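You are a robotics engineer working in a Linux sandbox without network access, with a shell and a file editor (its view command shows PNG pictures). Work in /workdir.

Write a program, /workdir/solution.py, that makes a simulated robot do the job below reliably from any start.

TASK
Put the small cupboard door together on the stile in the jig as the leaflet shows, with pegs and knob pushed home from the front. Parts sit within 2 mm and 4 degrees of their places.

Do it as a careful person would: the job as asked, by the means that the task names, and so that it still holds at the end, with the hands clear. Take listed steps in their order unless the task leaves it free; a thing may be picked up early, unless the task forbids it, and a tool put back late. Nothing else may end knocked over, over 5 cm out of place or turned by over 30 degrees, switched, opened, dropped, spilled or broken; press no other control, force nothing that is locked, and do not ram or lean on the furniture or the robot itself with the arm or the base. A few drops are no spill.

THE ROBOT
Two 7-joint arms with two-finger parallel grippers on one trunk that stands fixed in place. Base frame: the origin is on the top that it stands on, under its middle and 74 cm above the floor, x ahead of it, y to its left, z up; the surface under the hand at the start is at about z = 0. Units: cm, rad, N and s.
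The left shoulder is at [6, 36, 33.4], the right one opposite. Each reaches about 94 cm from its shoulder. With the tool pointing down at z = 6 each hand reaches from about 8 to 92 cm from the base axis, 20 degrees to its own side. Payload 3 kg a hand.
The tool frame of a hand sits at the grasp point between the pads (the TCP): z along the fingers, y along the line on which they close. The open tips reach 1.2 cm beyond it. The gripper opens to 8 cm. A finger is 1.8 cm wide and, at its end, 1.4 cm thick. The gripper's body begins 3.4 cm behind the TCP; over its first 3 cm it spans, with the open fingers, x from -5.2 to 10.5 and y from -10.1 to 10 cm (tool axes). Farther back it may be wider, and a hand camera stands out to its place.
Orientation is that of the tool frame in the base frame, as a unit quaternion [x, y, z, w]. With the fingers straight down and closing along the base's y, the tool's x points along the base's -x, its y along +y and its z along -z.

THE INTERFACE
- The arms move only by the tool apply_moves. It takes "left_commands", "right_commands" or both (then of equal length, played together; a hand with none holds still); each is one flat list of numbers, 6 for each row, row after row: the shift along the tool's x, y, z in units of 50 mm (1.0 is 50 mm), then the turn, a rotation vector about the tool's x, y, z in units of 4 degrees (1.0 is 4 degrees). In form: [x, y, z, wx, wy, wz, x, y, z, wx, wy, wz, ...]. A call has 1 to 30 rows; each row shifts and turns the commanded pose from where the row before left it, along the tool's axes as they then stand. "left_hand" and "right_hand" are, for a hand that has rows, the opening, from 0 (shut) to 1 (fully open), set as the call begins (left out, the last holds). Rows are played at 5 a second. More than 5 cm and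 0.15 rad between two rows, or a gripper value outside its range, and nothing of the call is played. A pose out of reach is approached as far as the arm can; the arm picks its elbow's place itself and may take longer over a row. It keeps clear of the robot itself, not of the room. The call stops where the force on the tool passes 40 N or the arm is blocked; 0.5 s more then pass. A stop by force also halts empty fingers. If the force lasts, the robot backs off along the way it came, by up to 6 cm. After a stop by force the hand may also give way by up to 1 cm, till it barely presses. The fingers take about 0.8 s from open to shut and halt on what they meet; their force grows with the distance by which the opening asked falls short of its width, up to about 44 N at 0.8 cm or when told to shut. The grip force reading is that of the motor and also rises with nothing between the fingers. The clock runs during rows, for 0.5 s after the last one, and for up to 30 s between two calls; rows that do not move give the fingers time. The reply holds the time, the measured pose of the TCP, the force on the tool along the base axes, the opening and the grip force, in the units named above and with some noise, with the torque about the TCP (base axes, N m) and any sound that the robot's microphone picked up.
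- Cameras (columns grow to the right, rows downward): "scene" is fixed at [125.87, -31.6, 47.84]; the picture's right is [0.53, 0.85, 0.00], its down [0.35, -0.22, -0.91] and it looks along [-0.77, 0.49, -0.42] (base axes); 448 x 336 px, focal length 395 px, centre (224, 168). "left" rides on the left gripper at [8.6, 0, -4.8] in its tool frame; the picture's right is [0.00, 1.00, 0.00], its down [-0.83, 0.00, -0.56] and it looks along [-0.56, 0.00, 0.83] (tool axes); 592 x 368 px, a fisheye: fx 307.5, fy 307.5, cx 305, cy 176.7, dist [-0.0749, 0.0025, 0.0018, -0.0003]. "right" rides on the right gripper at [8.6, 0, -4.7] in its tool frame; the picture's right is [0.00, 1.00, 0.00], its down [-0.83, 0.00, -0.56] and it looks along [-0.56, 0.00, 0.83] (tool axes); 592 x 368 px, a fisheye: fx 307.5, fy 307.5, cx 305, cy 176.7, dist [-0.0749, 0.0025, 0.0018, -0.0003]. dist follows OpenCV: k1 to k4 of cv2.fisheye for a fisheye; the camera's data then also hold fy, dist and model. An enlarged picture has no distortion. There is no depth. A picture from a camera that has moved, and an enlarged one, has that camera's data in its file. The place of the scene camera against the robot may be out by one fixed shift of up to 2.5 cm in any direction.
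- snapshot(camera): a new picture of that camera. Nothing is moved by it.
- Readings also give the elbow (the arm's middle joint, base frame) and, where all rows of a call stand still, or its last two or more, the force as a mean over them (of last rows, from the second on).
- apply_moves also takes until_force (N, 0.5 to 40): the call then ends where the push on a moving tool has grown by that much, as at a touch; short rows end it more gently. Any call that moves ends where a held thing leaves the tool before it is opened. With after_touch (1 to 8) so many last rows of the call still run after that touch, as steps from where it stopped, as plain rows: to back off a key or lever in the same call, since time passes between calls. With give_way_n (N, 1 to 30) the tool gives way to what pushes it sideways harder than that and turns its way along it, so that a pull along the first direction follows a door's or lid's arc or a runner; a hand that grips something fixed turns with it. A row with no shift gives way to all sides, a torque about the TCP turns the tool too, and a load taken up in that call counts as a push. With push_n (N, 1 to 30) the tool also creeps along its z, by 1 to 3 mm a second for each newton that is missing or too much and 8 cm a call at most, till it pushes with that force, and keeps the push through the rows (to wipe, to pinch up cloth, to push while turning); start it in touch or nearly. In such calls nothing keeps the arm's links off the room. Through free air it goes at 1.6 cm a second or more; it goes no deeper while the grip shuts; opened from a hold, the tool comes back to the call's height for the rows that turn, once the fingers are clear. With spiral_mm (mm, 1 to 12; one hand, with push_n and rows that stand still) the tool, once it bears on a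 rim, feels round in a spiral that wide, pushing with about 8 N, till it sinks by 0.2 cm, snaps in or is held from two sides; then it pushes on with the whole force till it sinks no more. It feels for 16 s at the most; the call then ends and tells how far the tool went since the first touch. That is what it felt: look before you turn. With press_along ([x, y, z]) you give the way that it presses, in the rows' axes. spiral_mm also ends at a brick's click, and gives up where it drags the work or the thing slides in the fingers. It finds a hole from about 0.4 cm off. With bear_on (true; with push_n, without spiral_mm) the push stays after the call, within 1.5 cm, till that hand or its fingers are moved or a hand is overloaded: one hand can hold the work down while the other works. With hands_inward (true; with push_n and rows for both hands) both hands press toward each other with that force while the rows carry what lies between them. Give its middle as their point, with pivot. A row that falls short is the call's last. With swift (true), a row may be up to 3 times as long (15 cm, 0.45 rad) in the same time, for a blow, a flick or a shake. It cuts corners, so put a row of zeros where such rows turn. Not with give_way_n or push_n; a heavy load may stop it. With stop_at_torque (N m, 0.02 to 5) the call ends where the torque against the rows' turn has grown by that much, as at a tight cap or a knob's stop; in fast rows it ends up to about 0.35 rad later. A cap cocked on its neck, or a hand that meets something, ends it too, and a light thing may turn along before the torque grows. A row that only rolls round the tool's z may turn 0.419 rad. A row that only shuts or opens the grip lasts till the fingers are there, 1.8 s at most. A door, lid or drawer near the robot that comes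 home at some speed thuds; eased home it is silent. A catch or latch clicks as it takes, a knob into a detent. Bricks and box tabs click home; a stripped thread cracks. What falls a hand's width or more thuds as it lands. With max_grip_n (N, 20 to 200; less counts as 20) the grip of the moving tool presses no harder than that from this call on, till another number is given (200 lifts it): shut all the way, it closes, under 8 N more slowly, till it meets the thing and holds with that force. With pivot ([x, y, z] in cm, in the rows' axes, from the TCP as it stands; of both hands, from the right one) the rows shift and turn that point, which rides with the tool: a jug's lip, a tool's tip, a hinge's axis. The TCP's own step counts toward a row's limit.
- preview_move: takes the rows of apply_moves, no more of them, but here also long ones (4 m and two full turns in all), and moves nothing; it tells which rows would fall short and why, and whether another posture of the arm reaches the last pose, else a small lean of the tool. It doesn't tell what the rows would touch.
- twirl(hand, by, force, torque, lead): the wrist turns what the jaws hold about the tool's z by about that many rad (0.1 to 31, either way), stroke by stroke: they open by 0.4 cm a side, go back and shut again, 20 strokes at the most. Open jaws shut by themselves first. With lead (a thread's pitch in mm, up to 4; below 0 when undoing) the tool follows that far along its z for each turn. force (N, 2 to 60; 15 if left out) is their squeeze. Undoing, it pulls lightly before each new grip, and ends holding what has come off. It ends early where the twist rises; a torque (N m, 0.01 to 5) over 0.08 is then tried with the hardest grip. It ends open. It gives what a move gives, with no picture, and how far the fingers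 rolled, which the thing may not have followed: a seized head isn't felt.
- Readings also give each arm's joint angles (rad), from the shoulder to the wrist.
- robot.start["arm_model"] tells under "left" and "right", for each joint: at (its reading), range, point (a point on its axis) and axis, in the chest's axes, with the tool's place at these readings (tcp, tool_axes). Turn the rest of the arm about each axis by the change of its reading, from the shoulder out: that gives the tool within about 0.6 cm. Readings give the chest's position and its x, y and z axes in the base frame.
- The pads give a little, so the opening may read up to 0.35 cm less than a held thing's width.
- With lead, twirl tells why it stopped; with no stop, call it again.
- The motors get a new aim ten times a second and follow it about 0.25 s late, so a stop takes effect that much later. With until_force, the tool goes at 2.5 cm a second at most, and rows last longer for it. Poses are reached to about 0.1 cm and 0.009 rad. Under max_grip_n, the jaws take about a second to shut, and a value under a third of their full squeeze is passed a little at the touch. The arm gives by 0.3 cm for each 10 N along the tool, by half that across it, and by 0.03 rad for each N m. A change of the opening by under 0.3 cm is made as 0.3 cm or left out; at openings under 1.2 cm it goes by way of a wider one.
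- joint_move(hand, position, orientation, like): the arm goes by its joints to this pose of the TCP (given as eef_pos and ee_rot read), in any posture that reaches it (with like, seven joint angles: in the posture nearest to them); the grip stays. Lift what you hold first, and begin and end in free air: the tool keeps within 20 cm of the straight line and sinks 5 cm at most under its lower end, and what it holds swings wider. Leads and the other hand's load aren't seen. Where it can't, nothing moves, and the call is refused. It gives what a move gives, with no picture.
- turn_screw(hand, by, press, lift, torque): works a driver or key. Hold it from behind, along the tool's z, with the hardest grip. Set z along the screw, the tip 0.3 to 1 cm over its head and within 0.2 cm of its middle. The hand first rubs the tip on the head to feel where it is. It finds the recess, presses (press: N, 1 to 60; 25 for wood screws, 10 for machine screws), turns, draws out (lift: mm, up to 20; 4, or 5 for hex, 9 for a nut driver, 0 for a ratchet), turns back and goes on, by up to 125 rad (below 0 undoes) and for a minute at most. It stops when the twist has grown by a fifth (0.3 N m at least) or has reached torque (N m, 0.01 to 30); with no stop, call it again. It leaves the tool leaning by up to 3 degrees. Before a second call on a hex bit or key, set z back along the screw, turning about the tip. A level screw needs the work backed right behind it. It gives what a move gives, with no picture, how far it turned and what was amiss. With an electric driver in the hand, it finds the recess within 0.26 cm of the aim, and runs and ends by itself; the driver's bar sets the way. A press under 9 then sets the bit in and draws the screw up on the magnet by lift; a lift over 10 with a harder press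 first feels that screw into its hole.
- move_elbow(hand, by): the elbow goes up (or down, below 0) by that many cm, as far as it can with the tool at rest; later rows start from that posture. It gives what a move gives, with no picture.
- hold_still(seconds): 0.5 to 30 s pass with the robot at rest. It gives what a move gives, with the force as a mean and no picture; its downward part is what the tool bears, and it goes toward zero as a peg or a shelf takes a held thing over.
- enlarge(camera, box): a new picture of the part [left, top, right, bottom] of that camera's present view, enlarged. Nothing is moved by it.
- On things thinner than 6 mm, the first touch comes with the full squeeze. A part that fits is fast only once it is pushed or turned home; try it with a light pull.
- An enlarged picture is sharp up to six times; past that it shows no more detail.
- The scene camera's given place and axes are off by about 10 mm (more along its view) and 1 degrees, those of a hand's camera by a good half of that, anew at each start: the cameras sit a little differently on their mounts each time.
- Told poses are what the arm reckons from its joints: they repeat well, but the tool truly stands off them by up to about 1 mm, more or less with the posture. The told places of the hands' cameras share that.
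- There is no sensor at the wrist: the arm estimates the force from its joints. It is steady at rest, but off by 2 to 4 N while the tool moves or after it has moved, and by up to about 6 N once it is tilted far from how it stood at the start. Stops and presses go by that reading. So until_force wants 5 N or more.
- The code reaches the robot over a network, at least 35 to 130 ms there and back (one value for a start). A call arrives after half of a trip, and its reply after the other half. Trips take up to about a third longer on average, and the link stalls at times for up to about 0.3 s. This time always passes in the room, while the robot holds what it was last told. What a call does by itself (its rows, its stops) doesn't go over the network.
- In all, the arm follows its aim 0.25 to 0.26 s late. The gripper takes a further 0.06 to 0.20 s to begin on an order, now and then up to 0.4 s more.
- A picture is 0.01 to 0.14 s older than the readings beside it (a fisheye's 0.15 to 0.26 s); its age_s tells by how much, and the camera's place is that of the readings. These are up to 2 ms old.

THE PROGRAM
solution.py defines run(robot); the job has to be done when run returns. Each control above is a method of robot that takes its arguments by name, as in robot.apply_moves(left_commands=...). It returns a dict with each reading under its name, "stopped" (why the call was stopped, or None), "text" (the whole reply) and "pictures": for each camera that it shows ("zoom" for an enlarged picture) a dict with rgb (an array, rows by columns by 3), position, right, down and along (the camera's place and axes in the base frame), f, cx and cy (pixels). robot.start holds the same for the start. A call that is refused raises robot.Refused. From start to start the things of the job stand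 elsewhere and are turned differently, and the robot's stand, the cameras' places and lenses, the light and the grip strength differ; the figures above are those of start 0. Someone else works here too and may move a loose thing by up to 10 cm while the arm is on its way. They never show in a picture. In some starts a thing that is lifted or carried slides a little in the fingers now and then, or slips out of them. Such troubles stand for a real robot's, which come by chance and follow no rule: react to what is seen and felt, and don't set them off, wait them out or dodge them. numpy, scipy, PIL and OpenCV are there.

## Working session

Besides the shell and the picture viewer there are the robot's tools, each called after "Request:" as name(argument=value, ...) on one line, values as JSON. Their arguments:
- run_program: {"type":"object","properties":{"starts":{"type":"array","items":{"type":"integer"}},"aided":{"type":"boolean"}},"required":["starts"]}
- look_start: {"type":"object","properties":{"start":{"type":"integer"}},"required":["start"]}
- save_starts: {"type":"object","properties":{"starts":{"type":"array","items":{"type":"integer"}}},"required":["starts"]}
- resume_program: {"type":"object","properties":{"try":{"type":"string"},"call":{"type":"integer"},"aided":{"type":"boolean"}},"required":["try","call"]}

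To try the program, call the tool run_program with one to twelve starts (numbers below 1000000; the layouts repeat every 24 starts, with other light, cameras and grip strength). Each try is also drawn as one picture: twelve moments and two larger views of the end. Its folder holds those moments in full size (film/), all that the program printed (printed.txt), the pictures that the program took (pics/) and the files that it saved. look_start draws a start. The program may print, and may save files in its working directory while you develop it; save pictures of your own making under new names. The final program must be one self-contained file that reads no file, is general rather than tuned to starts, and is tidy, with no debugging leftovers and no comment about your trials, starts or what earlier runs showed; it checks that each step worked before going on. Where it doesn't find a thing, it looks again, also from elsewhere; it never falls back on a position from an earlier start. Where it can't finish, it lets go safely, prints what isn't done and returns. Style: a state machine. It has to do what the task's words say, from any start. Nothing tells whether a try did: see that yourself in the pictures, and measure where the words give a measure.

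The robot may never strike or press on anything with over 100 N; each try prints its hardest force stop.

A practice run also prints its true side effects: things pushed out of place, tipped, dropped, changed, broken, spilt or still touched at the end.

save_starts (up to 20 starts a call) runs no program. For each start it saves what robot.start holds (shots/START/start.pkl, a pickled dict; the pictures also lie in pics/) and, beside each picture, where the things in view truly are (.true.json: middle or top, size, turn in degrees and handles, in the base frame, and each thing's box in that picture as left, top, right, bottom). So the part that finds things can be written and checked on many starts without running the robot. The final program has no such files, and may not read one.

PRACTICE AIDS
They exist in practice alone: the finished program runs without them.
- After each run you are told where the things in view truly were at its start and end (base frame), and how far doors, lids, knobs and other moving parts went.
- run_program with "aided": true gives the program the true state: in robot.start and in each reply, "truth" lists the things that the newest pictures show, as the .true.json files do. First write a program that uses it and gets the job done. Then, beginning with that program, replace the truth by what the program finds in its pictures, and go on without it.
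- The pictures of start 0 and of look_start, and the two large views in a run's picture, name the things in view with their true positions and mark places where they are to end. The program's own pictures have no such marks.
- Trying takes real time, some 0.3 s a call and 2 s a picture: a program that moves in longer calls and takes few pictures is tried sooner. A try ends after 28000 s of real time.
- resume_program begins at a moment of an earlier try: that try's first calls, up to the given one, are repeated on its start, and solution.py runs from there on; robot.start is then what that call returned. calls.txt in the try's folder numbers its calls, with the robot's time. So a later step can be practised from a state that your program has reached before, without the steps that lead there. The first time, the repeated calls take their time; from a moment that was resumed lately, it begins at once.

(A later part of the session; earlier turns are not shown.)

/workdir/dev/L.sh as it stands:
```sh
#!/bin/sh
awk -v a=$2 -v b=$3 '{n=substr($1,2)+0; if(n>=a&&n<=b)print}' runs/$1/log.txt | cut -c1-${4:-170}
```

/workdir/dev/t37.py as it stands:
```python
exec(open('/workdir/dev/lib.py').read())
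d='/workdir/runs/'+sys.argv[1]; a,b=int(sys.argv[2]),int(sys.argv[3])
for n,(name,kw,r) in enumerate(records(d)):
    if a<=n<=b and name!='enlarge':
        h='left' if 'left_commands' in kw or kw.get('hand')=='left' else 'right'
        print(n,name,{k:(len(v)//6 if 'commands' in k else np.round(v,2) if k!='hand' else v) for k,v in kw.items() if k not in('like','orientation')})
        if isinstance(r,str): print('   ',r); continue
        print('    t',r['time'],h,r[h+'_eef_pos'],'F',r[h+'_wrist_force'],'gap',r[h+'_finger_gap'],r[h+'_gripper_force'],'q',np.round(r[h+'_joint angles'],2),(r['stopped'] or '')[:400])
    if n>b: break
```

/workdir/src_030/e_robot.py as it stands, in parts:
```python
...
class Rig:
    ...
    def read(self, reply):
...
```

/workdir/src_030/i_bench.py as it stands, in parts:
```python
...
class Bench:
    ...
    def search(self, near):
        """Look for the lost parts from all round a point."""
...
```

```bash
cd /workdir; dev/L.sh 031_start4 360 512 | grep -v -E "align|seek" | cut -c1-150; sed -n 150,332p src/e_robot.py
```

```text
[360 t621] track 0.74 0.83 [-0.001  0.025  0.001]
[360 t621] ===== peg left 1.8 True x [ 0.    -0.767 -0.642] z [ 0.     0.642 -0.767] at [-10.002   2.229   6.536]
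[368 t638] shut 1.19 1.3 [-0.6 -0.2  1.2] 27.0
[376 t653] helper 2.8 [-23.197  -0.053   8.477]
[379 t653] measure peg 0.92 door 0.87 hand [ 0.033 -0.004 -0.08  -0.004 -0.012 -0.008] 0
[383 t657] measure peg 0.89 door 0.85 hand [-0.011 -0.    -0.057 -0.    -0.005 -0.006] 3
[385 t661] pushed 10 left 0.746 [ 0.147 -0.425  0.498] [-0.022 -0.    -0.012]
[388 t661] measure peg 0.73 door 0.84 hand [-0.069  0.029 -0.031  0.005  0.011 -0.01 ] 0
[388 t661] entered 0.86 0.04 0.011
[389 t667] pushed 20 left 0.177 [  0.404 -14.702  -0.416] [0.059 0.    0.125]
[390 t668] pushed 30 left -0.162 [  0.278 -16.264   0.272] [ 0.084 -0.     0.157]
[394 t672] track 0.83 0.83 [-0.019  0.353 -0.009]
[401 t683] out peg 0.282 0.62 0.8 0.82 0.52 0.3 0.3 0.26 0.19
[401 t683] --- PRESS
[407 t691] out peg 0.1 0.98 0.97 0.97 0.98 0.94 0.94 0.34 0.39
[410 t696] aim? left [ 0.082  0.011 -0.177  0.001  0.001 -0.005]
[410 t696] shut 1.19 1.3 [2.1 2.1 1.9] 27.1
[411 t698] pushed 20 left 0.058 [ -0.584 -14.292   1.878] [-0.002  0.     0.117]
[415 t703] track 0.79 0.83 [ 0.01   0.107 -0.002]
[420 t710] out peg 0.233 0.59 0.89 0.71 0.31 0.27 0.27 0.33 0.15
[420 t710] --- PRESS
[426 t719] out peg 0.18 0.95 0.96 0.95 0.95 0.94 0.93 0.37 0.39
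[429 t725] shut 1.17 1.3 [0.7 0.5 1.4] 27.1
[430 t727] pushed 20 left 0.027 [ -2.246 -14.592   0.079] [0.053 0.    0.104]
[434 t731] track 0.81 0.83 [-0.005  0.082 -0.003]
[439 t738] out peg 0.151 0.8 0.86 0.64 0.36 0.22 0.22 0.26 0.13
[440 t738] track 0.81 0.83 [0.005 0.    0.   ]
[440 t738] ===== peg left 2.0 True x [ 0.    -0.767 -0.642] z [ 0.     0.642 -0.767] at [9.998 2.225 6.545]
[449 t756] shut 1.19 1.3 [ 0.7 -1.3  1.1] 26.7
[453 t762] no helper 21
[455 t762] measure peg 1.0 door 0.92 hand [-0.062  0.002 -0.07  -0.01   0.022 -0.012] 0
[458 t765] measure peg 0.98 door 0.88 hand [-0.136 -0.006 -0.035 -0.005  0.021 -0.008] 2
[460 t769] pushed 10 left 0.836 [-0.99   0.135  0.202] [-0.008 -0.     0.026]
[462 t769] measure peg 0.77 door 0.96 hand [-0.017 -0.029 -0.144 -0.01   0.024 -0.011] 0
[462 t769] entered 1.13 0.02 0.007
[463 t773] pushed 20 left -0.085 [  1.183 -14.198  -1.939] [ 0.03  -0.     0.207]
[467 t778] track 0.81 0.83 [0.006 0.115 0.004]
[472 t784] out peg 0.212 0.68 0.82 0.57 0.38 0.32 0.33 0.33 0.16
[472 t784] --- PRESS
[478 t793] out peg 0.241 1.0 1.0 1.0 1.0 1.0 1.0 0.39 0.44
[481 t798] aim? left [ 0.043  0.035 -0.199 -0.003  0.001  0.002]
[481 t798] shut 1.19 1.3 [ 3.3  0.7 -0.2] 27.3
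[482 t800] pushed 20 left -0.05 [ -0.56  -15.706   0.638] [0.08  0.    0.111]
[486 t804] track 0.82 0.83 [0.036 0.345 0.008]
[491 t810] out peg 0.266 0.72 0.87 0.61 0.38 0.31 0.27 0.32 0.17
[491 t810] --- PRESS
[497 t819] out peg 0.417 0.99 1.0 0.98 0.99 0.99 0.99 0.4 0.38
[500 t824] shut 1.19 1.3 [ 0.7 -0.5  2.9] 26.9
[501 t826] pushed 20 left 0.298 [-0.352  0.633  0.803] [-0.041  0.    -0.033]
[502 t829] pushed 30 left -0.395 [ -1.456 -16.765   1.449] [-0.012 -0.     0.079]
[506 t833] track 0.82 0.83 [0.047 0.598 0.014]
[511 t840] out peg 0.187 0.66 0.87 0.54 0.38 0.37 0.35 0.31 0.18
[512 t840] track 0.74 0.83 [-0.003 -0.008  0.   ]
[512 t840] ===== peg left 1.1 True x [-0.    -1.     0.002] z [ 0.    -0.002 -1.   ] at [-10.007   2.81   18.694]
                                           margins[1] + 0.1 * norm(path - path[-1], axis=1)))
        straight = tools[0] @ twist(np.outer(share, np.append(np.zeros(3), rotvec(inv(tools[0]) @ tools[-1]))))
        straight[:, :3, 3] = path[0] + np.outer(share, path[-1] - path[0])
        return all((self.clearance(arm, q[part], shell, obstacles) > need[part]).all()
                   and (shell.gaps(straight[part], obstacles) > need[part]).all()
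                   for part in (slice(2, None, 5), slice(None)))

    def route(self, arm, goal, barred):
        """Postures that lead to the goal posture in clear joint moves."""
        shell, obstacles = self.shell(arm), self.obstacles(arm)
        nodes = np.array([arm.q, goal])
        for count, most in ((0, 2.9), (20, 2.9), (30, 2.0), (40, 1.5), (60, 1.0)):
            if count:
                ends = arm.chain.forward(nodes[:2])
                shares = np.concatenate([[0, 1, 0, 1, 0, 1, 0.5, 0.5], self.rng.uniform(0, 1, count)])
                seeds = arm.q + shares[:, None] * (goal - arm.q)
                aims = arm.chain.forward(seeds)
                aims[:, :3, 3] = ends[0, :3, 3] + shares[:, None] * (ends[1, :3, 3] - ends[0, :3, 3])
                aims[:2] = ends @ shift(z=-4 - 0.1 * count)
                aims[2:8, 2, 3] += 6, 6, 16, 16, 8, 20
                aims[8:, :3, 3] += self.rng.normal(size=(count, 3)) * [7, 7, 0]
                aims[8:, 2, 3] = self.rng.uniform(22, 48, count)
                extra = arm.chain.solve(aims, seeds, 12)[0]
                extra = extra[(self.clearance(arm, extra, shell, obstacles) > 1.5) & (arm.chain.room(extra) > 0.1)]
                nodes = np.vstack([nodes, extra])
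            margins = np.minimum(most / 2, self.clearance(arm, nodes, shell, obstacles) - 0.25)
            costs = norm(nodes[:, None] - nodes[None], axis=2) + 1.0
            for a, b in barred:
                costs[np.ix_(norm(nodes - a, axis=1) < 0.1, norm(nodes - b, axis=1) < 0.1)] = np.inf
            clear = set()
            for _ in range(60):
                _, before = dijkstra(costs, indices=0, return_predecessors=True)
                if before[1] < 0:
                    break
                path = [1]
                while path[0]:
                    path.insert(0, before[path[0]])
                for a, b in zip(path, path[1:]):
                    if (a, b) not in clear and not self.leg_is_clear(arm, nodes[a], nodes[b], shell, obstacles,
                                                                     margins[[a, b]], most):
                        costs[a, b] = np.inf
                        break
                    clear.add((a, b))
                else:
                    return nodes[path[1:]]
        raise NoWay(f"no clear way for the {arm.name} arm")

    def travel(self, arm, goal):
        """Go through free air to the goal posture. A short leg that the joints refuse is felt along in a line."""
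        barred = []
        for _ in range(10):
            for q in self.route(arm, goal, barred):
                aim = arm.chain.forward(q)[0]
                try:
                    reply = self.read(self.robot.joint_move(
                        hand=arm.name, position=aim[:3, 3].tolist(), like=q.tolist(),
                        orientation=Rotation.from_matrix(aim[:3, :3]).as_quat().tolist()))
                except self.robot.Refused:
                    if np.dot(apart(arm.pose, aim), (1, 15)) > 18:
                        barred.append((arm.q, q))
                        break
                    reply = self.play(arm, self.rows(arm.aim, aim, 1.0), until_force=12)
                arm.aim = aim
                if reply["stopped"] or apart(arm.pose, aim)[0] > 1:
                    arm.aim = arm.pose
                    raise Knock(f"the {arm.name} arm was stopped on its way: {reply['stopped']}")
            else:
                self.read(self.robot.hold_still(seconds=0.7))
                return
        raise NoWay(f"the {arm.name} arm refuses every way")

    def go(self, arm, goal, margin=0.5):
        q, cost = self.reachable(arm, goal, self.shell(arm), self.obstacles(arm), margin, 24)
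        if not np.isfinite(cost[0]):
            raise NoWay(f"out of the {arm.name} arm's reach")
        self.travel(arm, q[0])

    def play(self, arm, rows, **options):
        """Play rows of shifts (cm) and turns (rad); the reply is that of the last call made."""
        rows = np.reshape(rows, (-1, 6))
        for some in np.split(rows, range(30, len(rows), 30)):
            options[arm.name + "_commands"] = (some / ([5.0] * 3 + [4 * DEG] * 3)).ravel().tolist()
            reply = self.read(self.robot.apply_moves(**options))
            start, arm.aim = arm.aim, functools.reduce(np.matmul, twist(some), arm.aim)
            if "row's line" in (reply["stopped"] or ""):
                way = arm.aim[:3, 3] - start[:3, 3]
                arm.aim = between(start, arm.aim, (arm.middle - start[:3, 3]) @ way / max(way @ way, 1e-6))
            elif reply["stopped"] or "push_n" in options:
                arm.aim = arm.pose
            log("aim?", arm.name, untwist(inv(arm.aim) @ arm.pose)) if apart(arm.aim, arm.pose)[0] > 0.15 and "until_force" not in options else None  # DBG
            if reply["stopped"]:
                break
        return reply

    @staticmethod
    def rows(start, goal, step):
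        far, angle = apart(start, goal)
        count = max(1, math.ceil(far / step), math.ceil(angle / min(0.1, 0.08 * step)))
        marks = [between(start, goal, k / count) for k in range(count + 1)]
        return [untwist(inv(a) @ b) for a, b in zip(marks, marks[1:])]

    def glide(self, arm, goal, step=1.5, **options):
        """Move the tool on a straight line, by so many cm a row. Tells whether nothing stopped it."""
        return not self.play(arm, self.rows(arm.aim, goal, step), **options)["stopped"]

    def settle(self, arm, goal, step=1.5):
        """Glide through free air, and see that the tool is there."""
        for _ in range(3):
            if not self.glide(arm, goal, step):
                raise Knock(f"the {arm.name} hand met something")
            far, angle = apart(arm.pose, goal)
            if far < 0.14 and angle < 0.014:
                return
            arm.aim = arm.pose
        if far > 0.4 or angle > 0.04:
            raise Trouble(f"the {arm.name} hand falls short")

    def jaws(self, arm, gap):
        """Set the fingers' opening; a stop halts them, so they are told again."""
        for _ in range(3):
            if not self.play(arm, np.zeros((1, 6)), **{arm.name + "_hand": float(np.clip(gap / 8, 0, 1))})["stopped"]:
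                return

    # -- pictures ------------------------------------------------------------
    def view_of(self, picture, arm):
        own = Boxes() if arm is None else (HAND.only([0]) + fingers(arm.gap)).at(arm.pose)
        others = boxes_of([a for a in self.arms if a is not arm])
        return View(picture, arm.lens if arm else self.scene_lens, own.grown(0.12) + others, self.arms)

    def picture(self, arm, points):
        """An enlarged picture of the points by the arm's camera, or by the scene camera for None."""
        name = arm.name if arm else "scene"
        data = self.cameras[name]
        camera = arm.pose @ CAMERA_MOUNT @ arm.lens.fix if arm else View(data, self.scene_lens).pose
        p = carry(inv(camera), points)
        corners = np.clip(p[:, :2] / np.maximum(p[:, 2:], 0.5), -0.95, 0.95)
        corners = grid(*np.transpose([corners.min(axis=0), corners.max(axis=0)]))
        if arm:
            angle = np.arctan(norm(corners, axis=1))[:, None]
            corners = unit(corners) * angle * (1 + data["dist"][0] * angle ** 2)
        size = np.array(data["rgb"].shape[1::-1])
        pixels = corners * data["f"] + [data["cx"], data["cy"]]
        low, high = np.clip(pixels.min(axis=0), 0, size), np.clip(pixels.max(axis=0), 0, size)
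        half = np.clip((high - low) / 2, size / 12, 190)
        middle = np.clip((low + high) / 2, np.minimum(half, size / 2), np.maximum(size - half, size / 2))
        box = np.concatenate([np.maximum(middle - half, 0), np.minimum(middle + half, size)])
        return self.view_of(self.robot.enlarge(camera=name, box=box.round().astype(int).tolist())["pictures"]["zoom"], arm)

    def viewpoint(self, arm, target, eyes, penalties=None, unlike=()):
        """A clear posture from which the arm's camera, at one of the eyes, looks at the target.

        Cameras that are turned as in the views named by unlike count as worse.
        """
        goals, costs = [], []
        for k, eye in enumerate(eyes):
            aim = frame(target - eye, np.cross(target - eye, [0.6, 0.8, 0.01]), eye)
            for roll in np.arange(10) * math.pi / 5:
                camera = aim @ turn(Z, roll) @ turn(X, -0.08)
                goals.append(camera @ inv(CAMERA_MOUNT))
                costs.append((0 if penalties is None else penalties[k])
                             + sum(max(0, camera[:3, 1] @ v.told[:3, 1]) ** 2 for v in unlike))
        goals, costs = np.array(goals), np.array(costs, float)
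        shell, obstacles = self.shell(arm), self.obstacles(arm)
        keep = (goals[:, 2, 2] < 0.2) & (shell.gaps(goals, obstacles) > 2)
        if not keep.any():
            return None, np.inf
        q, cost = self.reachable(arm, goals[keep], shell, obstacles, 1.5, 5)
        cost += costs[keep] + 0.3 * norm(q - arm.q, axis=1)
        return q[cost.argmin()], cost.min()

    def park(self, arm, wide=False):
        """Draw the arm back, high on its own side; if wide, well out to that side."""
        shoulder = arm.chain.points[0]
        goals = [frame(-Z, Y, shoulder * [1, out, 0] + [ahead, 0, 46]) for ahead, out in ((33, 1.35), (20, 1.85))[wide:]]
        if all(apart(arm.pose, goal)[0] > 3 for goal in goals):
            self.go(arm, goals[0])

    def bring(self, arm, q):
        """Get the other arm out of the way, and go to the posture."""
        other = self.other(arm)
        across = arm.balls(arm.chain.links(q))[0, :, 1] * np.sign(other.chain.points[0, 1])
        self.park(other, wide=bool(across.max() > 22))
        self.travel(arm, q)
```

```bash
cd /workdir; export OMP_NUM_THREADS=1; grep -n "def true_things" -A22 dev/lib.py; ls runs/031_start4 | head -20; ls runs/031_start4/pics | tail -4; python3 - <<'E'
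exec(open('/workdir/dev/lib.py').read())
import pickle
f=open('/workdir/runs/031_start4/rec.pkl','rb'); last=None
while True:
    try: n,kw,r=pickle.load(f)
    except EOFError: break
    if not isinstance(r,str) and r.get('truth'): last=r['truth']
for t in last: print(t)
E
```

```text
55:def true_things(start):
56-    import json
57-    T={}
58-    for c in ['scene','right','left']:
59-        for t in json.load(open(f'/workdir/shots/{start%24}/pics/000_{c}.true.json'))['things']: T[t['name'],tuple(t['centre'])]=t
60-    return list(T.values())
61-def true_board(start):
62-    b=[t for t in true_things(start) if t['name']=='door board'][0]; return shift(*b['centre'][:2],0)@turn(Z,135*DEG)
63-def load_views(d):
64-    it=records(d); st=next(it)[2]
65-    class R: start=st
66-    rig=Rig(R); arms={"left": rig.left, "right": rig.right, "scene": None}
67-    v0=[rig.view_of(p, arms[n]) for n,p in st['pictures'].items()]; vs=[]; truth={}
68-    for n,kw,r in it:
69-        if isinstance(r,str): continue
70-        rig.read(r)
71-        for t in r.get('truth') or []: truth[t['name'],tuple(t['centre'])]=t
72-        if n=='enlarge': vs.append(rig.view_of(r['pictures']['zoom'],arms[kw['camera']])); vs[-1].cam=kw['camera']
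73-    return rig,v0,vs,list(truth.values())
74-def calibrated(d):
75-    s=int(d.split('start')[1]); rig,v0,vs,truth=load_views(d)
76-    B,sc=find_board(v0,rig.rng); B,sc=find_board(vs,rig.rng,B)
77-    board=Body('board',BOARD,B); hinge=Body('hinge',HINGE_STILE,HINGE_AT,board)
calls.txt
ck
film
film.png
k
log.txt
pics
printed.txt
rec.pkl
solution.py
721_zoom.json
721_zoom.png
722_zoom.json
722_zoom.png
{'name': 'knob stile', 'centre': [49.5, 16.9, 18.2], 'size': [26.0, 2.0, 3.2], 'yaw': 136.0, 'tilt': 180, 'foot_top_z': [16.6, 19.8]}
{'name': 'end rail', 'centre': [42.3, 23.9, 12.1], 'size': [3.2, 2.0, 13.8], 'yaw': -44.0, 'tilt': 0, 'foot_top_z': [5.2, 19.0]}
{'name': 'middle rail', 'centre': [49.5, 16.9, 12.1], 'size': [3.2, 2.0, 13.8], 'yaw': -44.0, 'tilt': 0, 'foot_top_z': [5.2, 19.0]}
{'name': 'end rail', 'centre': [56.6, 9.9, 12.1], 'size': [3.2, 2.0, 13.8], 'yaw': 136.0, 'tilt': 180, 'foot_top_z': [5.2, 19.0]}
{'name': 'cherry door panel', 'centre': [53.1, 13.4, 12.1], 'size': [7.9, 1.3, 10.1], 'yaw': 136.0, 'tilt': 0, 'foot_top_z': [7.0, 17.1]}
{'name': 'cherry door panel', 'centre': [45.9, 20.4, 12.1], 'size': [7.9, 1.3, 10.1], 'yaw': 136.0, 'tilt': 0, 'foot_top_z': [7.0, 17.1]}
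{'name': 'walnut peg', 'centre': [57.2, 10.5, 17.9], 'size': [1.3, 1.3, 3.1], 'yaw': 139.0, 'tilt': 93, 'foot_top_z': [16.9, 18.9]}
{'name': 'walnut peg', 'centre': [57.2, 10.5, 6.3], 'size': [1.3, 1.3, 3.1], 'yaw': 137.0, 'tilt': 93, 'foot_top_z': [5.4, 7.1]}
{'name': 'walnut peg', 'centre': [42.8, 24.5, 17.9], 'size': [1.3, 1.3, 3.1], 'yaw': 137.0, 'tilt': 93, 'foot_top_z': [17.0, 18.7]}
{'name': 'walnut peg', 'centre': [42.9, 24.5, 6.3], 'size': [1.3, 1.3, 3.1], 'yaw': 135.0, 'tilt': 93, 'foot_top_z': [5.4, 7.1]}
{'name': 'walnut door knob', 'centre': [50.4, 17.8, 17.8], 'size': [2.2, 2.2, 4.3], 'yaw': 135.0, 'tilt': 93, 'foot_top_z': [16.4, 19.3]}
{'name': 'folded orange t-shirt', 'centre': [44.4, -51.8, 3.1], 'size': [21.5, 24.4, 2.1], 'yaw': -44.0, 'tilt': 0, 'foot_top_z': [2.1, 4.1]}
```

```bash
cd /workdir; export OMP_NUM_THREADS=1; cat > dev/outs.py <<'E'
import sys,pickle,glob,numpy as np,re,os
for d in sys.argv[1:]:
    if 'together' not in open(d+'/printed.txt').read(): continue
    f=open(d+'/rec.pkl','rb'); last=None
    while True:
        try: n,kw,r=pickle.load(f)
        except EOFError: break
        if not isinstance(r,str) and r.get('truth') and sum('peg' in t['name'] for t in r['truth'])==4 and sum('rail' in t['name'] for t in r['truth'])==3: last=r['truth']
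    if not last: continue
    P=np.array([t['centre'][:2] for t in last if re.search('rail|panel|stile',t['name'])]); m=P.mean(0)
    v=np.linalg.svd(P-m)[2][1]; v*=np.sign(v[0])
    pins=sorted([(t['centre'][2]>10,'knob' in t['name'],round(float((np.array(t['centre'][:2])-m)@v-(1.25 if 'knob' in t['name'] else .65)),2)) for t in last if 'walnut' in t['name']])
    log=open(d+'/log.txt').read()
    print(os.path.basename(d),[p[2] for p in pins],'| seen',re.findall(r'out (?:peg|knob) (\S+)',log), '| F',[ (a,round(float(b))) for a,b in re.findall(r'pushed ([23]0) left \S+ \[\s*\S+\s+(-1?[0-9]{1,2}\.\d+)',log) if abs(float(b))>6])
E
python3 dev/outs.py runs/031_* runs/022_* runs/019_* | cut -c1-260
```

```text
031_start0 [0.05, 0.12, 0.05, 0.12, 0.08] | seen ['stile', '0.013', '0.022', '0.034', '0.005', '0.026'] | F [('20', -14), ('20', -15)]
031_start10 [0.04, 0.05, 0.04, 0.19, 0.05] | seen ['stile', '0.03', '0.022', '0.015', '0.001', '0.03'] | F [('20', -13), ('20', -15)]
031_start13 [0.05, 0.11, 0.12, 0.18, 0.12] | seen ['stile', '0.023', '0.039', '0.014', '0.007', '0.063'] | F [('20', -12), ('20', -14)]
031_start17 [0.05, 0.06, 0.06, 0.12, 0.06] | seen ['stile', '0.028', '0.102', '0.015', '0.029', '0.047'] | F [('20', -11), ('20', -15)]
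031_start2 [0.05, 0.11, 0.05, 0.11, 0.05] | seen ['stile', '0.059', '0.12', '0.014', '-0.003', '0.017'] | F [('20', -17), ('30', -18), ('20', -15)]
031_start20 [0.01, 0.08, 0.01, 0.01, -0.02] | seen ['stile', '0.021', '0.027', '0.012', '0.002', '0.019'] | F [('20', -16), ('20', -16)]
031_start21 [0.02, 0.16, 0.09, 0.09, 0.13] | seen ['stile', '0.048', '0.134', '0.057', '0.083', '0.017', '0.005', '0.038'] | F [('20', -14), ('20', -9)]
031_start4 [0.17, 0.18, 0.11, 0.17, 0.03] | seen ['stile', '0.282', '0.1', '0.233', '0.18', '0.151', '0.212', '0.241', '0.266', '0.417', '0.187', '0.016', '-0.002', '0.036'] | F [('20', -15), ('30', -16), ('20', -14), ('20', -15), ('20', -14), ('20', -16), ('3
031_start7 [-0.02, 0.09, 0.05, 0.09, 0.07] | seen ['stile', '0.06', '0.021', '0.008', '0.014', '0.047'] | F [('20', -16), ('30', -17), ('20', -18)]
022_start12 [0.01, 0.06, 0.06, 0.08, 0.07] | seen ['stile', '0.013', '0.02', '0.016', '0.002', '0.032'] | F [('20', -17), ('20', -16)]
022_start14 [0.05, 0.06, -0.01, 0.05, 0.06] | seen ['stile', '0.011', '0.015', '0.011', '0.005', '0.026'] | F [('20', -13), ('20', -15)]
022_start15 [0.02, 0.19, -0.05, 0.12, 0.07] | seen ['stile', '0.233', '0.419', '0.021', '0.109', '0.014', '0.009', '0.024'] | F [('30', -18), ('20', -16), ('30', -20), ('20', -14)]
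022_start16 [0.08, 0.13, 0.06, 0.08, -0.0] | seen ['stile', '0.017', '0.033', '0.009', '0.033', '0.034'] | F [('20', -12), ('20', -14)]
022_start18 [0.06, 0.15, 0.06, 0.08, 0.07] | seen ['stile', '0.05', '0.202', '0.125', '0.103', '0.014', '0.044', '0.036'] | F [('20', -11), ('20', -16), ('20', -16)]
022_start19 [0.13, 0.19, -0.01, 0.05, 0.06] | seen ['stile', '0.05', '0.116', '0.013', '0.003', '0.028'] | F [('20', -14), ('30', -16)]
022_start22 [0.12, 0.12, 0.05, 0.05, 0.01] | seen ['stile', '0.159', '0.28', '0.045', '0.066', '0.009', '0.029', '0.021'] | F [('20', -12), ('30', -16), ('20', -15), ('30', -18), ('20', -13)]
022_start23 [-0.0, 0.07, 0.14, 0.14, 0.11] | seen ['stile', '0.027', '0.031', '0.009', '0.032', '0.029'] | F [('20', -13), ('20', -17)]
019_start1 [0.03, 0.04, 0.04, 0.1, 0.03] | seen ['stile', '0.038', '0.382', '0.364', '0.022', '0.01', '-0.003', '0.031'] | F [('20', -11), ('20', -11), ('20', -15)]
019_start11 [0.07, 0.07, -0.0, 0.14, 0.03] | seen ['stile', '0.034', '0.146', '0.119', '0.038', '0.017', '0.0', '0.041'] | F [('20', -9), ('20', -8), ('20', -12)]
019_start5 [0.02, 0.05, -0.02, 0.09, 0.07] | seen ['stile', '0.002', '0.01', '0.009', '0.007', '0.028'] | F [('20', -10), ('20', -11)]
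019_start6 [0.06, 0.08, 0.06, 0.08, -0.0] | seen ['stile', '0.019', '0.016', '0.019', '0.001', '0.043'] | F [('20', -13), ('20', -15)]
019_start8 [-0.0, 0.17, 0.17, 0.21, 0.05] | seen ['stile', '0.107', '0.013', '0.039', '0.034', '0.029'] | F [('20', -10), ('20', -17)]
019_start9 [-0.0, 0.02, 0.07, 0.09, 0.05] | seen ['stile', '0.009', '0.084', '0.006', '0.036', '0.041'] | F [('20', -12), ('20', -16)]
```

```bash
cd /workdir; export OMP_NUM_THREADS=1; python3 dev/t37.py 031_start4 388 392 | cut -c1-330; python3 dev/t37.py 031_start4 462 465 | cut -c1-330;  python3 dev/t37.py 031_start4 501 503 | cut -c1-330; grep -h "pushed [23]0" runs/031_start{0,7}/log.txt | head -20; python3 -c "
import json
for t in json.load(open('/workdir/shots/4/pics/000_scene.true.json'))['things']:
    if 'walnut' in t['name']: print(t)
"; sed -n 60,150p src/e_robot.py
```

```text
389 apply_moves {'until_force': np.int64(20), 'left_commands': 12}
    t 667.2 left [59.24, 12.6, 6.62] F [10.2, 10.6, -0.3] gap 1.19 26.3 q [ 0.22  0.7   0.04  1.79  0.62  1.13 -2.51] 
390 apply_moves {'until_force': np.int64(30), 'left_commands': 3}
    t 668.5 left [58.98, 12.38, 6.65] F [11.4, 11.6, 0.4] gap 1.19 26.6 q [ 0.23  0.69  0.04  1.8   0.62  1.12 -2.51] 
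391 apply_moves {'left_commands': 4}
    t 669.9 left [59.01, 12.38, 6.6] F [1.2, 0.1, -1.2] gap 1.19 27.0 q [ 0.23  0.69  0.04  1.8   0.62  1.12 -2.5 ] 
392 apply_moves {'left_hand': np.float64(0.26), 'left_commands': 1}
    t 670.9 left [59.02, 12.39, 6.62] F [-0.3, -0.5, 0.0] gap 2.09 0.1 q [ 0.22  0.69  0.04  1.8   0.63  1.12 -2.51] 
463 apply_moves {'until_force': np.int64(20), 'left_commands': 12}
    t 773.1 left [44.79, 26.51, 6.63] F [9.3, 10.8, -1.9] gap 1.19 27.4 q [ 0.    0.37  0.05  2.37  0.58  1.   -2.78] 
464 apply_moves {'left_commands': 3}
    t 774.3 left [44.8, 26.51, 6.66] F [0.4, 0.4, -3.8] gap 1.19 27.2 q [ 0.    0.37  0.05  2.37  0.58  1.   -2.78] 
465 apply_moves {'left_hand': np.float64(0.26), 'left_commands': 1}
    t 775.8 left [44.8, 26.52, 6.66] F [-0.7, -0.4, -0.8] gap 2.09 0.1 q [ 0.    0.37  0.05  2.37  0.58  1.   -2.78] 
501 apply_moves {'until_force': np.int64(20), 'left_commands': 9}
    t 826.5 left [44.5, 26.09, 6.54] F [-0.2, -0.7, 0.8] gap 1.19 26.9 q [ 0.01  0.36  0.06  2.39  0.59  0.97 -2.78] stopped in row 9 (left hand): the force on the tool changed by as much as was asked; the commanded pose now lies on the row's line, as far along as the tool got
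502 apply_moves {'until_force': np.int64(30), 'left_commands': 10}
    t 829.2 left [43.99, 25.62, 6.65] F [12.9, 10.8, 1.5] gap 1.19 26.6 q [ 0.01  0.35  0.07  2.41  0.6   0.96 -2.77] 
503 apply_moves {'left_commands': 3}
    t 830.4 left [44.02, 25.65, 6.61] F [1.7, -0.6, 0.2] gap 1.19 26.6 q [ 0.01  0.35  0.07  2.4   0.6   0.96 -2.77] 
[366 t603] pushed 20 left 0.002 [ -1.597 -13.57   -1.663] [ 0.042 -0.     0.054]
[406 t660] pushed 20 left -0.072 [  4.882 -15.156   0.669] [ 0.018 -0.     0.058]
[360 t591] pushed 20 left 0.112 [ -0.689 -16.146   1.084] [ 0.075 -0.    -0.025]
[361 t592] pushed 30 left -0.163 [  0.732 -16.848   1.774] [ 0.065 -0.     0.029]
[394 t643] pushed 20 left -0.067 [ -0.075 -18.184   3.039] [ 0.021 -0.     0.052]
{'name': 'walnut peg', 'centre': [48.9, 42.5, 3.2], 'size': [1.3, 1.3, 3.1], 'yaw': 135.0, 'tilt': 90, 'foot_top_z': [2.6, 3.9], 'box': [234, 186, 247, 195]}
{'name': 'walnut peg', 'centre': [45.7, 45.7, 3.2], 'size': [1.3, 1.3, 3.1], 'yaw': 135.0, 'tilt': 90, 'foot_top_z': [2.6, 3.9], 'box': [250, 179, 262, 188]}
{'name': 'walnut peg', 'centre': [42.5, 48.9, 3.2], 'size': [1.3, 1.3, 3.1], 'yaw': 135.0, 'tilt': 90, 'foot_top_z': [2.6, 3.9], 'box': [265, 173, 277, 181]}
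{'name': 'walnut peg', 'centre': [39.4, 52.1, 3.2], 'size': [1.3, 1.3, 3.1], 'yaw': 135.0, 'tilt': 90, 'foot_top_z': [2.6, 3.9], 'box': [279, 167, 291, 175]}
{'name': 'walnut door knob', 'centre': [39.8, 42.6, 3.2], 'size': [2.2, 2.2, 4.3], 'yaw': 135.0, 'tilt': 90, 'foot_top_z': [2.1, 4.3], 'box': [234, 165, 250, 177]}
    def __init__(self, robot):
        self.robot, self.rng = robot, np.random.default_rng(1)
        start = robot.start
        chest = pose(np.array(start["chest axes"]).T, start["chest position"])
        self.arms = self.left, self.right = [Arm(n, start["arm_model"][n], chest) for n in ("left", "right")]
        self.scene_lens = Lens()
        self.cameras = start["pictures"]
        self.room = (Boxes.span((-40, 140), both(120), (-20, 0)) + Boxes.span((-20, 5.5), both(5), (0, 110))
                     + Boxes.span((-40, 6), both(26), (0, 15)) + self.left.column + self.right.column)
        self.bodies, self.unseen = [], Boxes()
        self.read(start)
        for arm in self.arms:
            arm.aim = arm.pose

    def other(self, arm):
        return self.right if arm is self.left else self.left

    def read(self, reply):
        for arm in self.arms:
            if arm.name + "_eef_pos" in reply:
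                arm.pose = pose(Rotation.from_quat(reply[arm.name + "_ee_rot"]).as_matrix(),
                                reply[arm.name + "_eef_pos"])
                arm.q = np.array(reply[arm.name + "_joint angles"])
                arm.gap, arm.squeeze = reply[arm.name + "_finger_gap"], reply[arm.name + "_gripper_force"]
                arm.force = np.array(reply[arm.name + "_wrist_force"])  # DBG
        return reply

    # -- clearance -----------------------------------------------------------
    def all_but(self, body):
        """The room and all that stands in it, but for the body and what rides on it."""
        return self.room + self.unseen + boxes_of([b for b in self.bodies if body not in b.lineage()])

    def obstacles(self, arm):
        return self.all_but(arm) + self.other(arm).boxes.grown(1.0)

    def shell(self, arm, gap=None):
        """The hand with what it holds, in the tool frame."""
        boxes = HAND + fingers(arm.gap if gap is None else gap)
        return boxes + arm.load.shape.boxes.at(arm.load.place) if arm.load else boxes

    def clearance(self, arm, q, shell, obstacles):
        """How far hand and links stay from the obstacles in each posture; links count as 1.5 cm thicker."""
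        links = arm.chain.links(q)
        tools, balls = links[:, 6] @ arm.chain.tool, arm.balls(links)
        gaps = obstacles.distances(balls[:, 2:].reshape(-1, 3)).min(axis=0).reshape(len(links), -1)
        gaps = (gaps - arm.ball_radii[2:]).min(axis=1) - 1.5
        own = np.einsum("nba,nkb->nka", tools[:, :3, :3], balls[:, :11] - tools[:, None, :3, 3])
        own = (shell + HAND).distances(own.reshape(-1, 3)).min(axis=0).reshape(len(links), -1) - arm.ball_radii[:11]
        return np.minimum(np.minimum(gaps, own.min(axis=1) - 0.5), shell.gaps(tools, obstacles))

    def postures(self, arm, goals, tries=8):
        """Postures for each goal, (goals, tries, 7), and how awkward each is (inf where it falls short)."""
        goals = np.reshape(goals, (-1, 4, 4))
        chain = arm.chain
        seeds = np.tile(chain.at, (len(goals), tries, 1))
        way = goals[:, :3, 3] - 15 * goals[:, :3, 2] - chain.points[0]
        seeds[..., 0] = chain.axes[0, 2] * np.arctan2(way[:, 1], way[:, 0])[:, None]
        seeds[..., 1:6] = 0.5, 0, 1.8, 0, 1.2
        seeds[..., 6] = np.resize([0.8, -2.4, -0.8], tries)
        seeds[:, 4:, :6] += self.rng.normal(size=seeds[:, 4:, :6].shape) * [0.3, 0.2, 0.4, 0.2, 1.0, 0.4]
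        seeds[:, 3] = arm.q
        q, ok = chain.solve(np.repeat(goals, tries, axis=0), seeds, 36, 0.08)
        cost = (4 * np.maximum(0.45 - chain.room(q), 0) + 0.8 * np.abs(q[:, 2]) + 0.2 * np.abs(q[:, 4])
                + 3 * np.maximum(0.85 - q[:, 3], 0) + 2 * np.maximum(0.35 - q[:, 5], 0))
        ok &= (chain.room(q) > 0.12) & (q[:, 3] > 0.6)
        return q.reshape(len(goals), tries, 7), np.where(ok, cost, np.inf).reshape(len(goals), tries)

    def reachable(self, arm, goals, shell, obstacles, margin, tries=8):
        """For each goal the best posture that is clear, and its awkwardness."""
        q, cost = self.postures(arm, goals, tries)
        ok = np.isfinite(cost)
        if ok.any():
            cost[ok] = np.where(self.clearance(arm, q[ok], shell, obstacles) > margin, cost[ok], np.inf)
        best = (cost + 0.1 * norm(q - arm.q, axis=2)).argmin(axis=1)
        rows = np.arange(len(q))
        return q[rows, best], cost[rows, best]

    # -- moves ---------------------------------------------------------------
    def leg_is_clear(self, arm, a, b, shell, obstacles, margins, most):
        """Tells whether a move is clear, be it straight in the joints or straight in space."""
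        share = np.linspace(0, 1, 4 + int(np.abs(b - a) @ [30, 30, 20, 20, 10, 10, 5]))
        q = a + share[:, None] * (b - a)
        tools = arm.chain.forward(q)
        path = tools[:, :3, 3]
        way = unit(path[-1] - path[0])
        along = np.clip((path - path[0]) @ way, 0, norm(path[-1] - path[0]))
        if (norm(path - path[0] - along[:, None] * way, axis=1).max() > 17
                or path[:, 2].min() < min(path[0, 2], path[-1, 2]) - 4):
            return False
        need = np.minimum(most, np.minimum(margins[0] + 0.1 * norm(path - path[0], axis=1),
                                           margins[1] + 0.1 * norm(path - path[-1], axis=1)))
```

```bash
cd /workdir; export OMP_NUM_THREADS=1; cat > dev/tilts.py <<'E'
import sys,pickle,glob,numpy as np,re,os
for d in sys.argv[1:]:
    if 'together' not in open(d+'/printed.txt').read(): continue
    f=open(d+'/rec.pkl','rb'); last=None
    while True:
        try: n,kw,r=pickle.load(f)
        except EOFError: break
        if not isinstance(r,str) and r.get('truth') and sum('peg' in t['name'] for t in r['truth'])==4 and sum('rail' in t['name'] for t in r['truth'])==3: last=r['truth']
    if not last: continue
    print(os.path.basename(d),[(t['name'][7:10],t['centre'][2],t['yaw'],t['tilt'],round(t['foot_top_z'][1]-t['foot_top_z'][0],1)) for t in sorted(last,key=lambda t:t['centre'][2]) if 'walnut' in t['name']], [t['tilt'] for t in last if re.search('rail|panel|stile',t['name'])])
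E
python3 dev/tilts.py runs/031_* runs/022_*  | cut -c1-260; python3 - <<'E'
import pickle
f=open('/workdir/runs/031_start0/rec.pkl','rb'); k=0; prev=None
while True:
    try: n,kw,r=pickle.load(f)
    except EOFError: break
    if not isinstance(r,str) and r.get('truth') and 345<k<480:
        cur=[(t['centre'],t['yaw'],t['tilt']) for t in r['truth'] if 'peg' in t['name'] and t['centre'][2]>4]
        if cur and cur!=prev: print(k,n,cur); prev=cur
    if not isinstance(r,str) and 'heard' in r.get('text',''): print(k,r['text'].split('heard')[1][:80])
    k+=1
E
```

```text
031_start0 [('peg', 6.3, 136.0, 93, 1.7), ('peg', 6.3, 136.0, 93, 1.7), ('doo', 17.8, 135.0, 93, 2.9), ('peg', 17.9, 138.0, 93, 2.0), ('peg', 17.9, 136.0, 93, 1.7)] [180, 180, 0, 180, 0, 0]
031_start10 [('peg', 6.3, 136.0, 93, 1.7), ('peg', 6.3, 136.0, 93, 1.7), ('doo', 17.8, 136.0, 93, 2.9), ('peg', 17.9, 133.0, 93, 1.7), ('peg', 17.9, 135.0, 93, 1.7)] [180, 0, 0, 0, 0, 0]
031_start13 [('peg', 6.3, 135.0, 93, 1.7), ('peg', 6.3, 136.0, 93, 1.7), ('doo', 17.8, 136.0, 93, 2.9), ('peg', 17.9, 136.0, 93, 1.7), ('peg', 17.9, 138.0, 93, 2.0)] [180, 0, 180, 0, 0, 0]
031_start17 [('peg', 6.3, 136.0, 93, 1.7), ('peg', 6.3, 136.0, 93, 1.7), ('doo', 17.8, 136.0, 93, 2.9), ('peg', 17.9, 135.0, 93, 1.7), ('peg', 17.9, 136.0, 93, 1.7)] [180, 0, 0, 0, 0, 0]
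031_start2 [('peg', 6.3, 136.0, 93, 1.7), ('peg', 6.3, 135.0, 93, 1.7), ('peg', 17.9, 137.0, 93, 2.0), ('peg', 17.9, 137.0, 93, 2.0), ('doo', 17.9, 136.0, 92, 3.3)] [180, 180, 180, 0, 0, 0]
031_start20 [('peg', 6.3, 136.0, 93, 1.7), ('peg', 6.3, 136.0, 93, 1.7), ('peg', 17.9, 138.0, 93, 2.0), ('peg', 17.9, 138.0, 93, 2.0), ('doo', 17.9, 136.0, 92, 3.2)] [180, 0, 0, 0, 0, 0]
031_start21 [('peg', 6.3, 135.0, 93, 1.7), ('peg', 6.3, 136.0, 93, 1.7), ('doo', 17.8, 136.0, 93, 2.9), ('peg', 17.9, 136.0, 93, 1.7), ('peg', 17.9, 136.0, 93, 1.7)] [180, 0, 0, 0, 0, 0]
031_start4 [('peg', 6.3, 137.0, 93, 1.7), ('peg', 6.3, 135.0, 93, 1.7), ('doo', 17.8, 135.0, 93, 2.9), ('peg', 17.9, 139.0, 93, 2.0), ('peg', 17.9, 137.0, 93, 1.7)] [180, 0, 0, 180, 0, 0]
031_start7 [('peg', 6.3, 136.0, 93, 1.7), ('peg', 6.3, 136.0, 93, 1.7), ('doo', 17.8, 135.0, 93, 2.9), ('peg', 17.9, 136.0, 93, 1.7), ('peg', 17.9, 138.0, 93, 2.0)] [180, 0, 180, 0, 0, 0]
022_start12 [('peg', 6.3, 137.0, 93, 1.7), ('peg', 6.3, 136.0, 93, 1.7), ('peg', 17.9, 138.0, 93, 2.0), ('peg', 17.9, 138.0, 93, 2.0), ('doo', 17.9, 136.0, 92, 3.0)] [180, 0, 0, 180, 0, 0]
022_start14 [('peg', 6.3, 135.0, 93, 1.7), ('peg', 6.3, 136.0, 93, 1.7), ('doo', 17.8, 136.0, 93, 2.9), ('peg', 17.9, 136.0, 93, 1.7), ('peg', 17.9, 138.0, 93, 2.0)] [180, 0, 0, 180, 0, 0]
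022_start15 [('peg', 6.3, 136.0, 93, 1.7), ('peg', 6.3, 134.0, 93, 1.7), ('doo', 17.8, 135.0, 93, 2.9), ('peg', 17.9, 135.0, 93, 1.7), ('peg', 17.9, 137.0, 93, 2.0)] [180, 0, 180, 180, 0, 0]
022_start16 [('peg', 6.3, 135.0, 93, 1.7), ('peg', 6.3, 134.0, 93, 1.7), ('doo', 17.8, 135.0, 93, 2.9), ('peg', 17.9, 135.0, 93, 1.7), ('peg', 17.9, 136.0, 93, 1.7)] [180, 0, 0, 180, 0, 0]
022_start18 [('peg', 6.3, 136.0, 93, 1.7), ('peg', 6.3, 136.0, 93, 1.7), ('doo', 17.8, 136.0, 93, 2.9), ('peg', 17.9, 138.0, 93, 2.0), ('peg', 17.9, 136.0, 93, 1.7)] [180, 0, 180, 180, 0, 0]
022_start19 [('peg', 6.3, 136.0, 93, 1.7), ('peg', 6.3, 136.0, 93, 1.7), ('doo', 17.8, 135.0, 93, 2.9), ('peg', 17.9, 136.0, 93, 1.7), ('peg', 17.9, 135.0, 93, 1.7)] [180, 0, 0, 0, 0, 0]
022_start22 [('peg', 6.3, 136.0, 93, 1.7), ('peg', 6.3, 135.0, 93, 1.7), ('doo', 17.8, 136.0, 93, 2.9), ('peg', 17.9, 135.0, 93, 1.7), ('peg', 17.9, 137.0, 93, 2.0)] [180, 0, 0, 180, 0, 0]
022_start23 [('peg', 6.3, 135.0, 93, 1.7), ('peg', 6.3, 136.0, 93, 1.7), ('doo', 17.8, 136.0, 93, 2.9), ('peg', 17.9, 136.0, 93, 1.7), ('peg', 17.9, 138.0, 93, 2.0)] [180, 0, 180, 180, 0, 0]
348 apply_moves [([38.9, 31.2, 9.2], 135.0, 90)]
349 joint_move [([58.6, -2.2, 6.2], 134.0, 89)]
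350 hold_still [([58.5, -2.2, 6.2], 134.0, 89)]
351 apply_moves [([58.0, -2.8, 8.8], 134.0, 89)]
352 joint_move [([58.0, -2.8, 8.7], 134.0, 89)]
357 apply_moves [([56.4, -4.4, 6.3], 134.0, 89)]
361 apply_moves [([56.2, -4.6, 6.3], 134.0, 89)]
362 apply_moves [([55.1, -5.7, 6.3], 134.0, 89)]
366 apply_moves [([54.5, -6.3, 6.3], 135.0, 89)]
368 apply_moves [([54.5, -6.2, 6.3], 136.0, 93)]
387 apply_moves [([45.3, 24.9, 9.2], 136.0, 90), ([54.5, -6.2, 6.3], 136.0, 93)]
388 joint_move [([44.4, 12.0, 6.3], 134.0, 89), ([54.5, -6.2, 6.3], 136.0, 93)]
390 apply_moves [([43.8, 11.4, 8.9], 134.0, 89), ([54.5, -6.2, 6.3], 136.0, 93)]
391 joint_move [([43.9, 11.4, 8.8], 134.0, 89), ([54.5, -6.2, 6.3], 136.0, 93)]
397 apply_moves [([42.2, 9.7, 6.3], 135.0, 89), ([54.5, -6.2, 6.3], 136.0, 93)]
401 apply_moves [([42.0, 9.5, 6.2], 135.0, 90), ([54.5, -6.2, 6.3], 136.0, 93)]
402 apply_moves [([40.9, 8.4, 6.3], 135.0, 90), ([54.5, -6.2, 6.3], 136.0, 93)]
406 apply_moves [([40.3, 7.8, 6.3], 136.0, 90), ([54.5, -6.3, 6.3], 136.0, 93)]
408 apply_moves [([40.3, 7.8, 6.3], 136.0, 93), ([54.5, -6.3, 6.3], 136.0, 93)]
430 apply_moves [([40.3, 7.8, 6.3], 136.0, 93), ([42.1, 28.0, 9.3], 138.0, 91), ([54.5, -6.3, 6.3], 136.0, 93)]
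431 joint_move [([40.3, 7.8, 6.3], 136.0, 93), ([58.5, -2.4, 18.0], 136.0, 90), ([54.5, -6.3, 6.3], 136.0, 93)]
432 hold_still [([40.3, 7.8, 6.3], 136.0, 93), ([58.5, -2.3, 17.9], 136.0, 90), ([54.5, -6.3, 6.3], 136.0, 93)]
433 apply_moves [([40.3, 7.8, 6.3], 136.0, 93), ([57.9, -2.9, 20.4], 136.0, 90), ([54.5, -6.3, 6.3], 136.0, 93)]
439 apply_moves [([40.3, 7.8, 6.3], 136.0, 93), ([56.3, -4.5, 17.9], 135.0, 90), ([54.5, -6.3, 6.3], 136.0, 93)]
443 apply_moves [([40.3, 7.8, 6.3], 136.0, 93), ([56.0, -4.7, 17.9], 135.0, 90), ([54.5, -6.3, 6.3], 136.0, 93)]
444 apply_moves [([40.3, 7.8, 6.3], 136.0, 93), ([55.0, -5.8, 17.9], 135.0, 90), ([54.5, -6.3, 6.3], 136.0, 93)]
448 apply_moves [([40.3, 7.8, 6.3], 136.0, 93), ([54.5, -6.2, 17.9], 135.0, 90), ([54.5, -6.3, 6.3], 136.0, 93)]
449 apply_moves [([40.3, 7.8, 6.3], 136.0, 93), ([54.5, -6.2, 17.9], 138.0, 93), ([54.5, -6.3, 6.3], 136.0, 93)]
461 apply_moves [([40.3, 7.8, 6.3], 136.0, 93), ([54.5, -6.3, 17.9], 135.0, 90), ([54.5, -6.3, 6.3], 136.0, 93)]
463 apply_moves [([40.3, 7.8, 6.3], 136.0, 93), ([54.5, -6.2, 17.9], 138.0, 93), ([54.5, -6.3, 6.3], 136.0, 93)]
```

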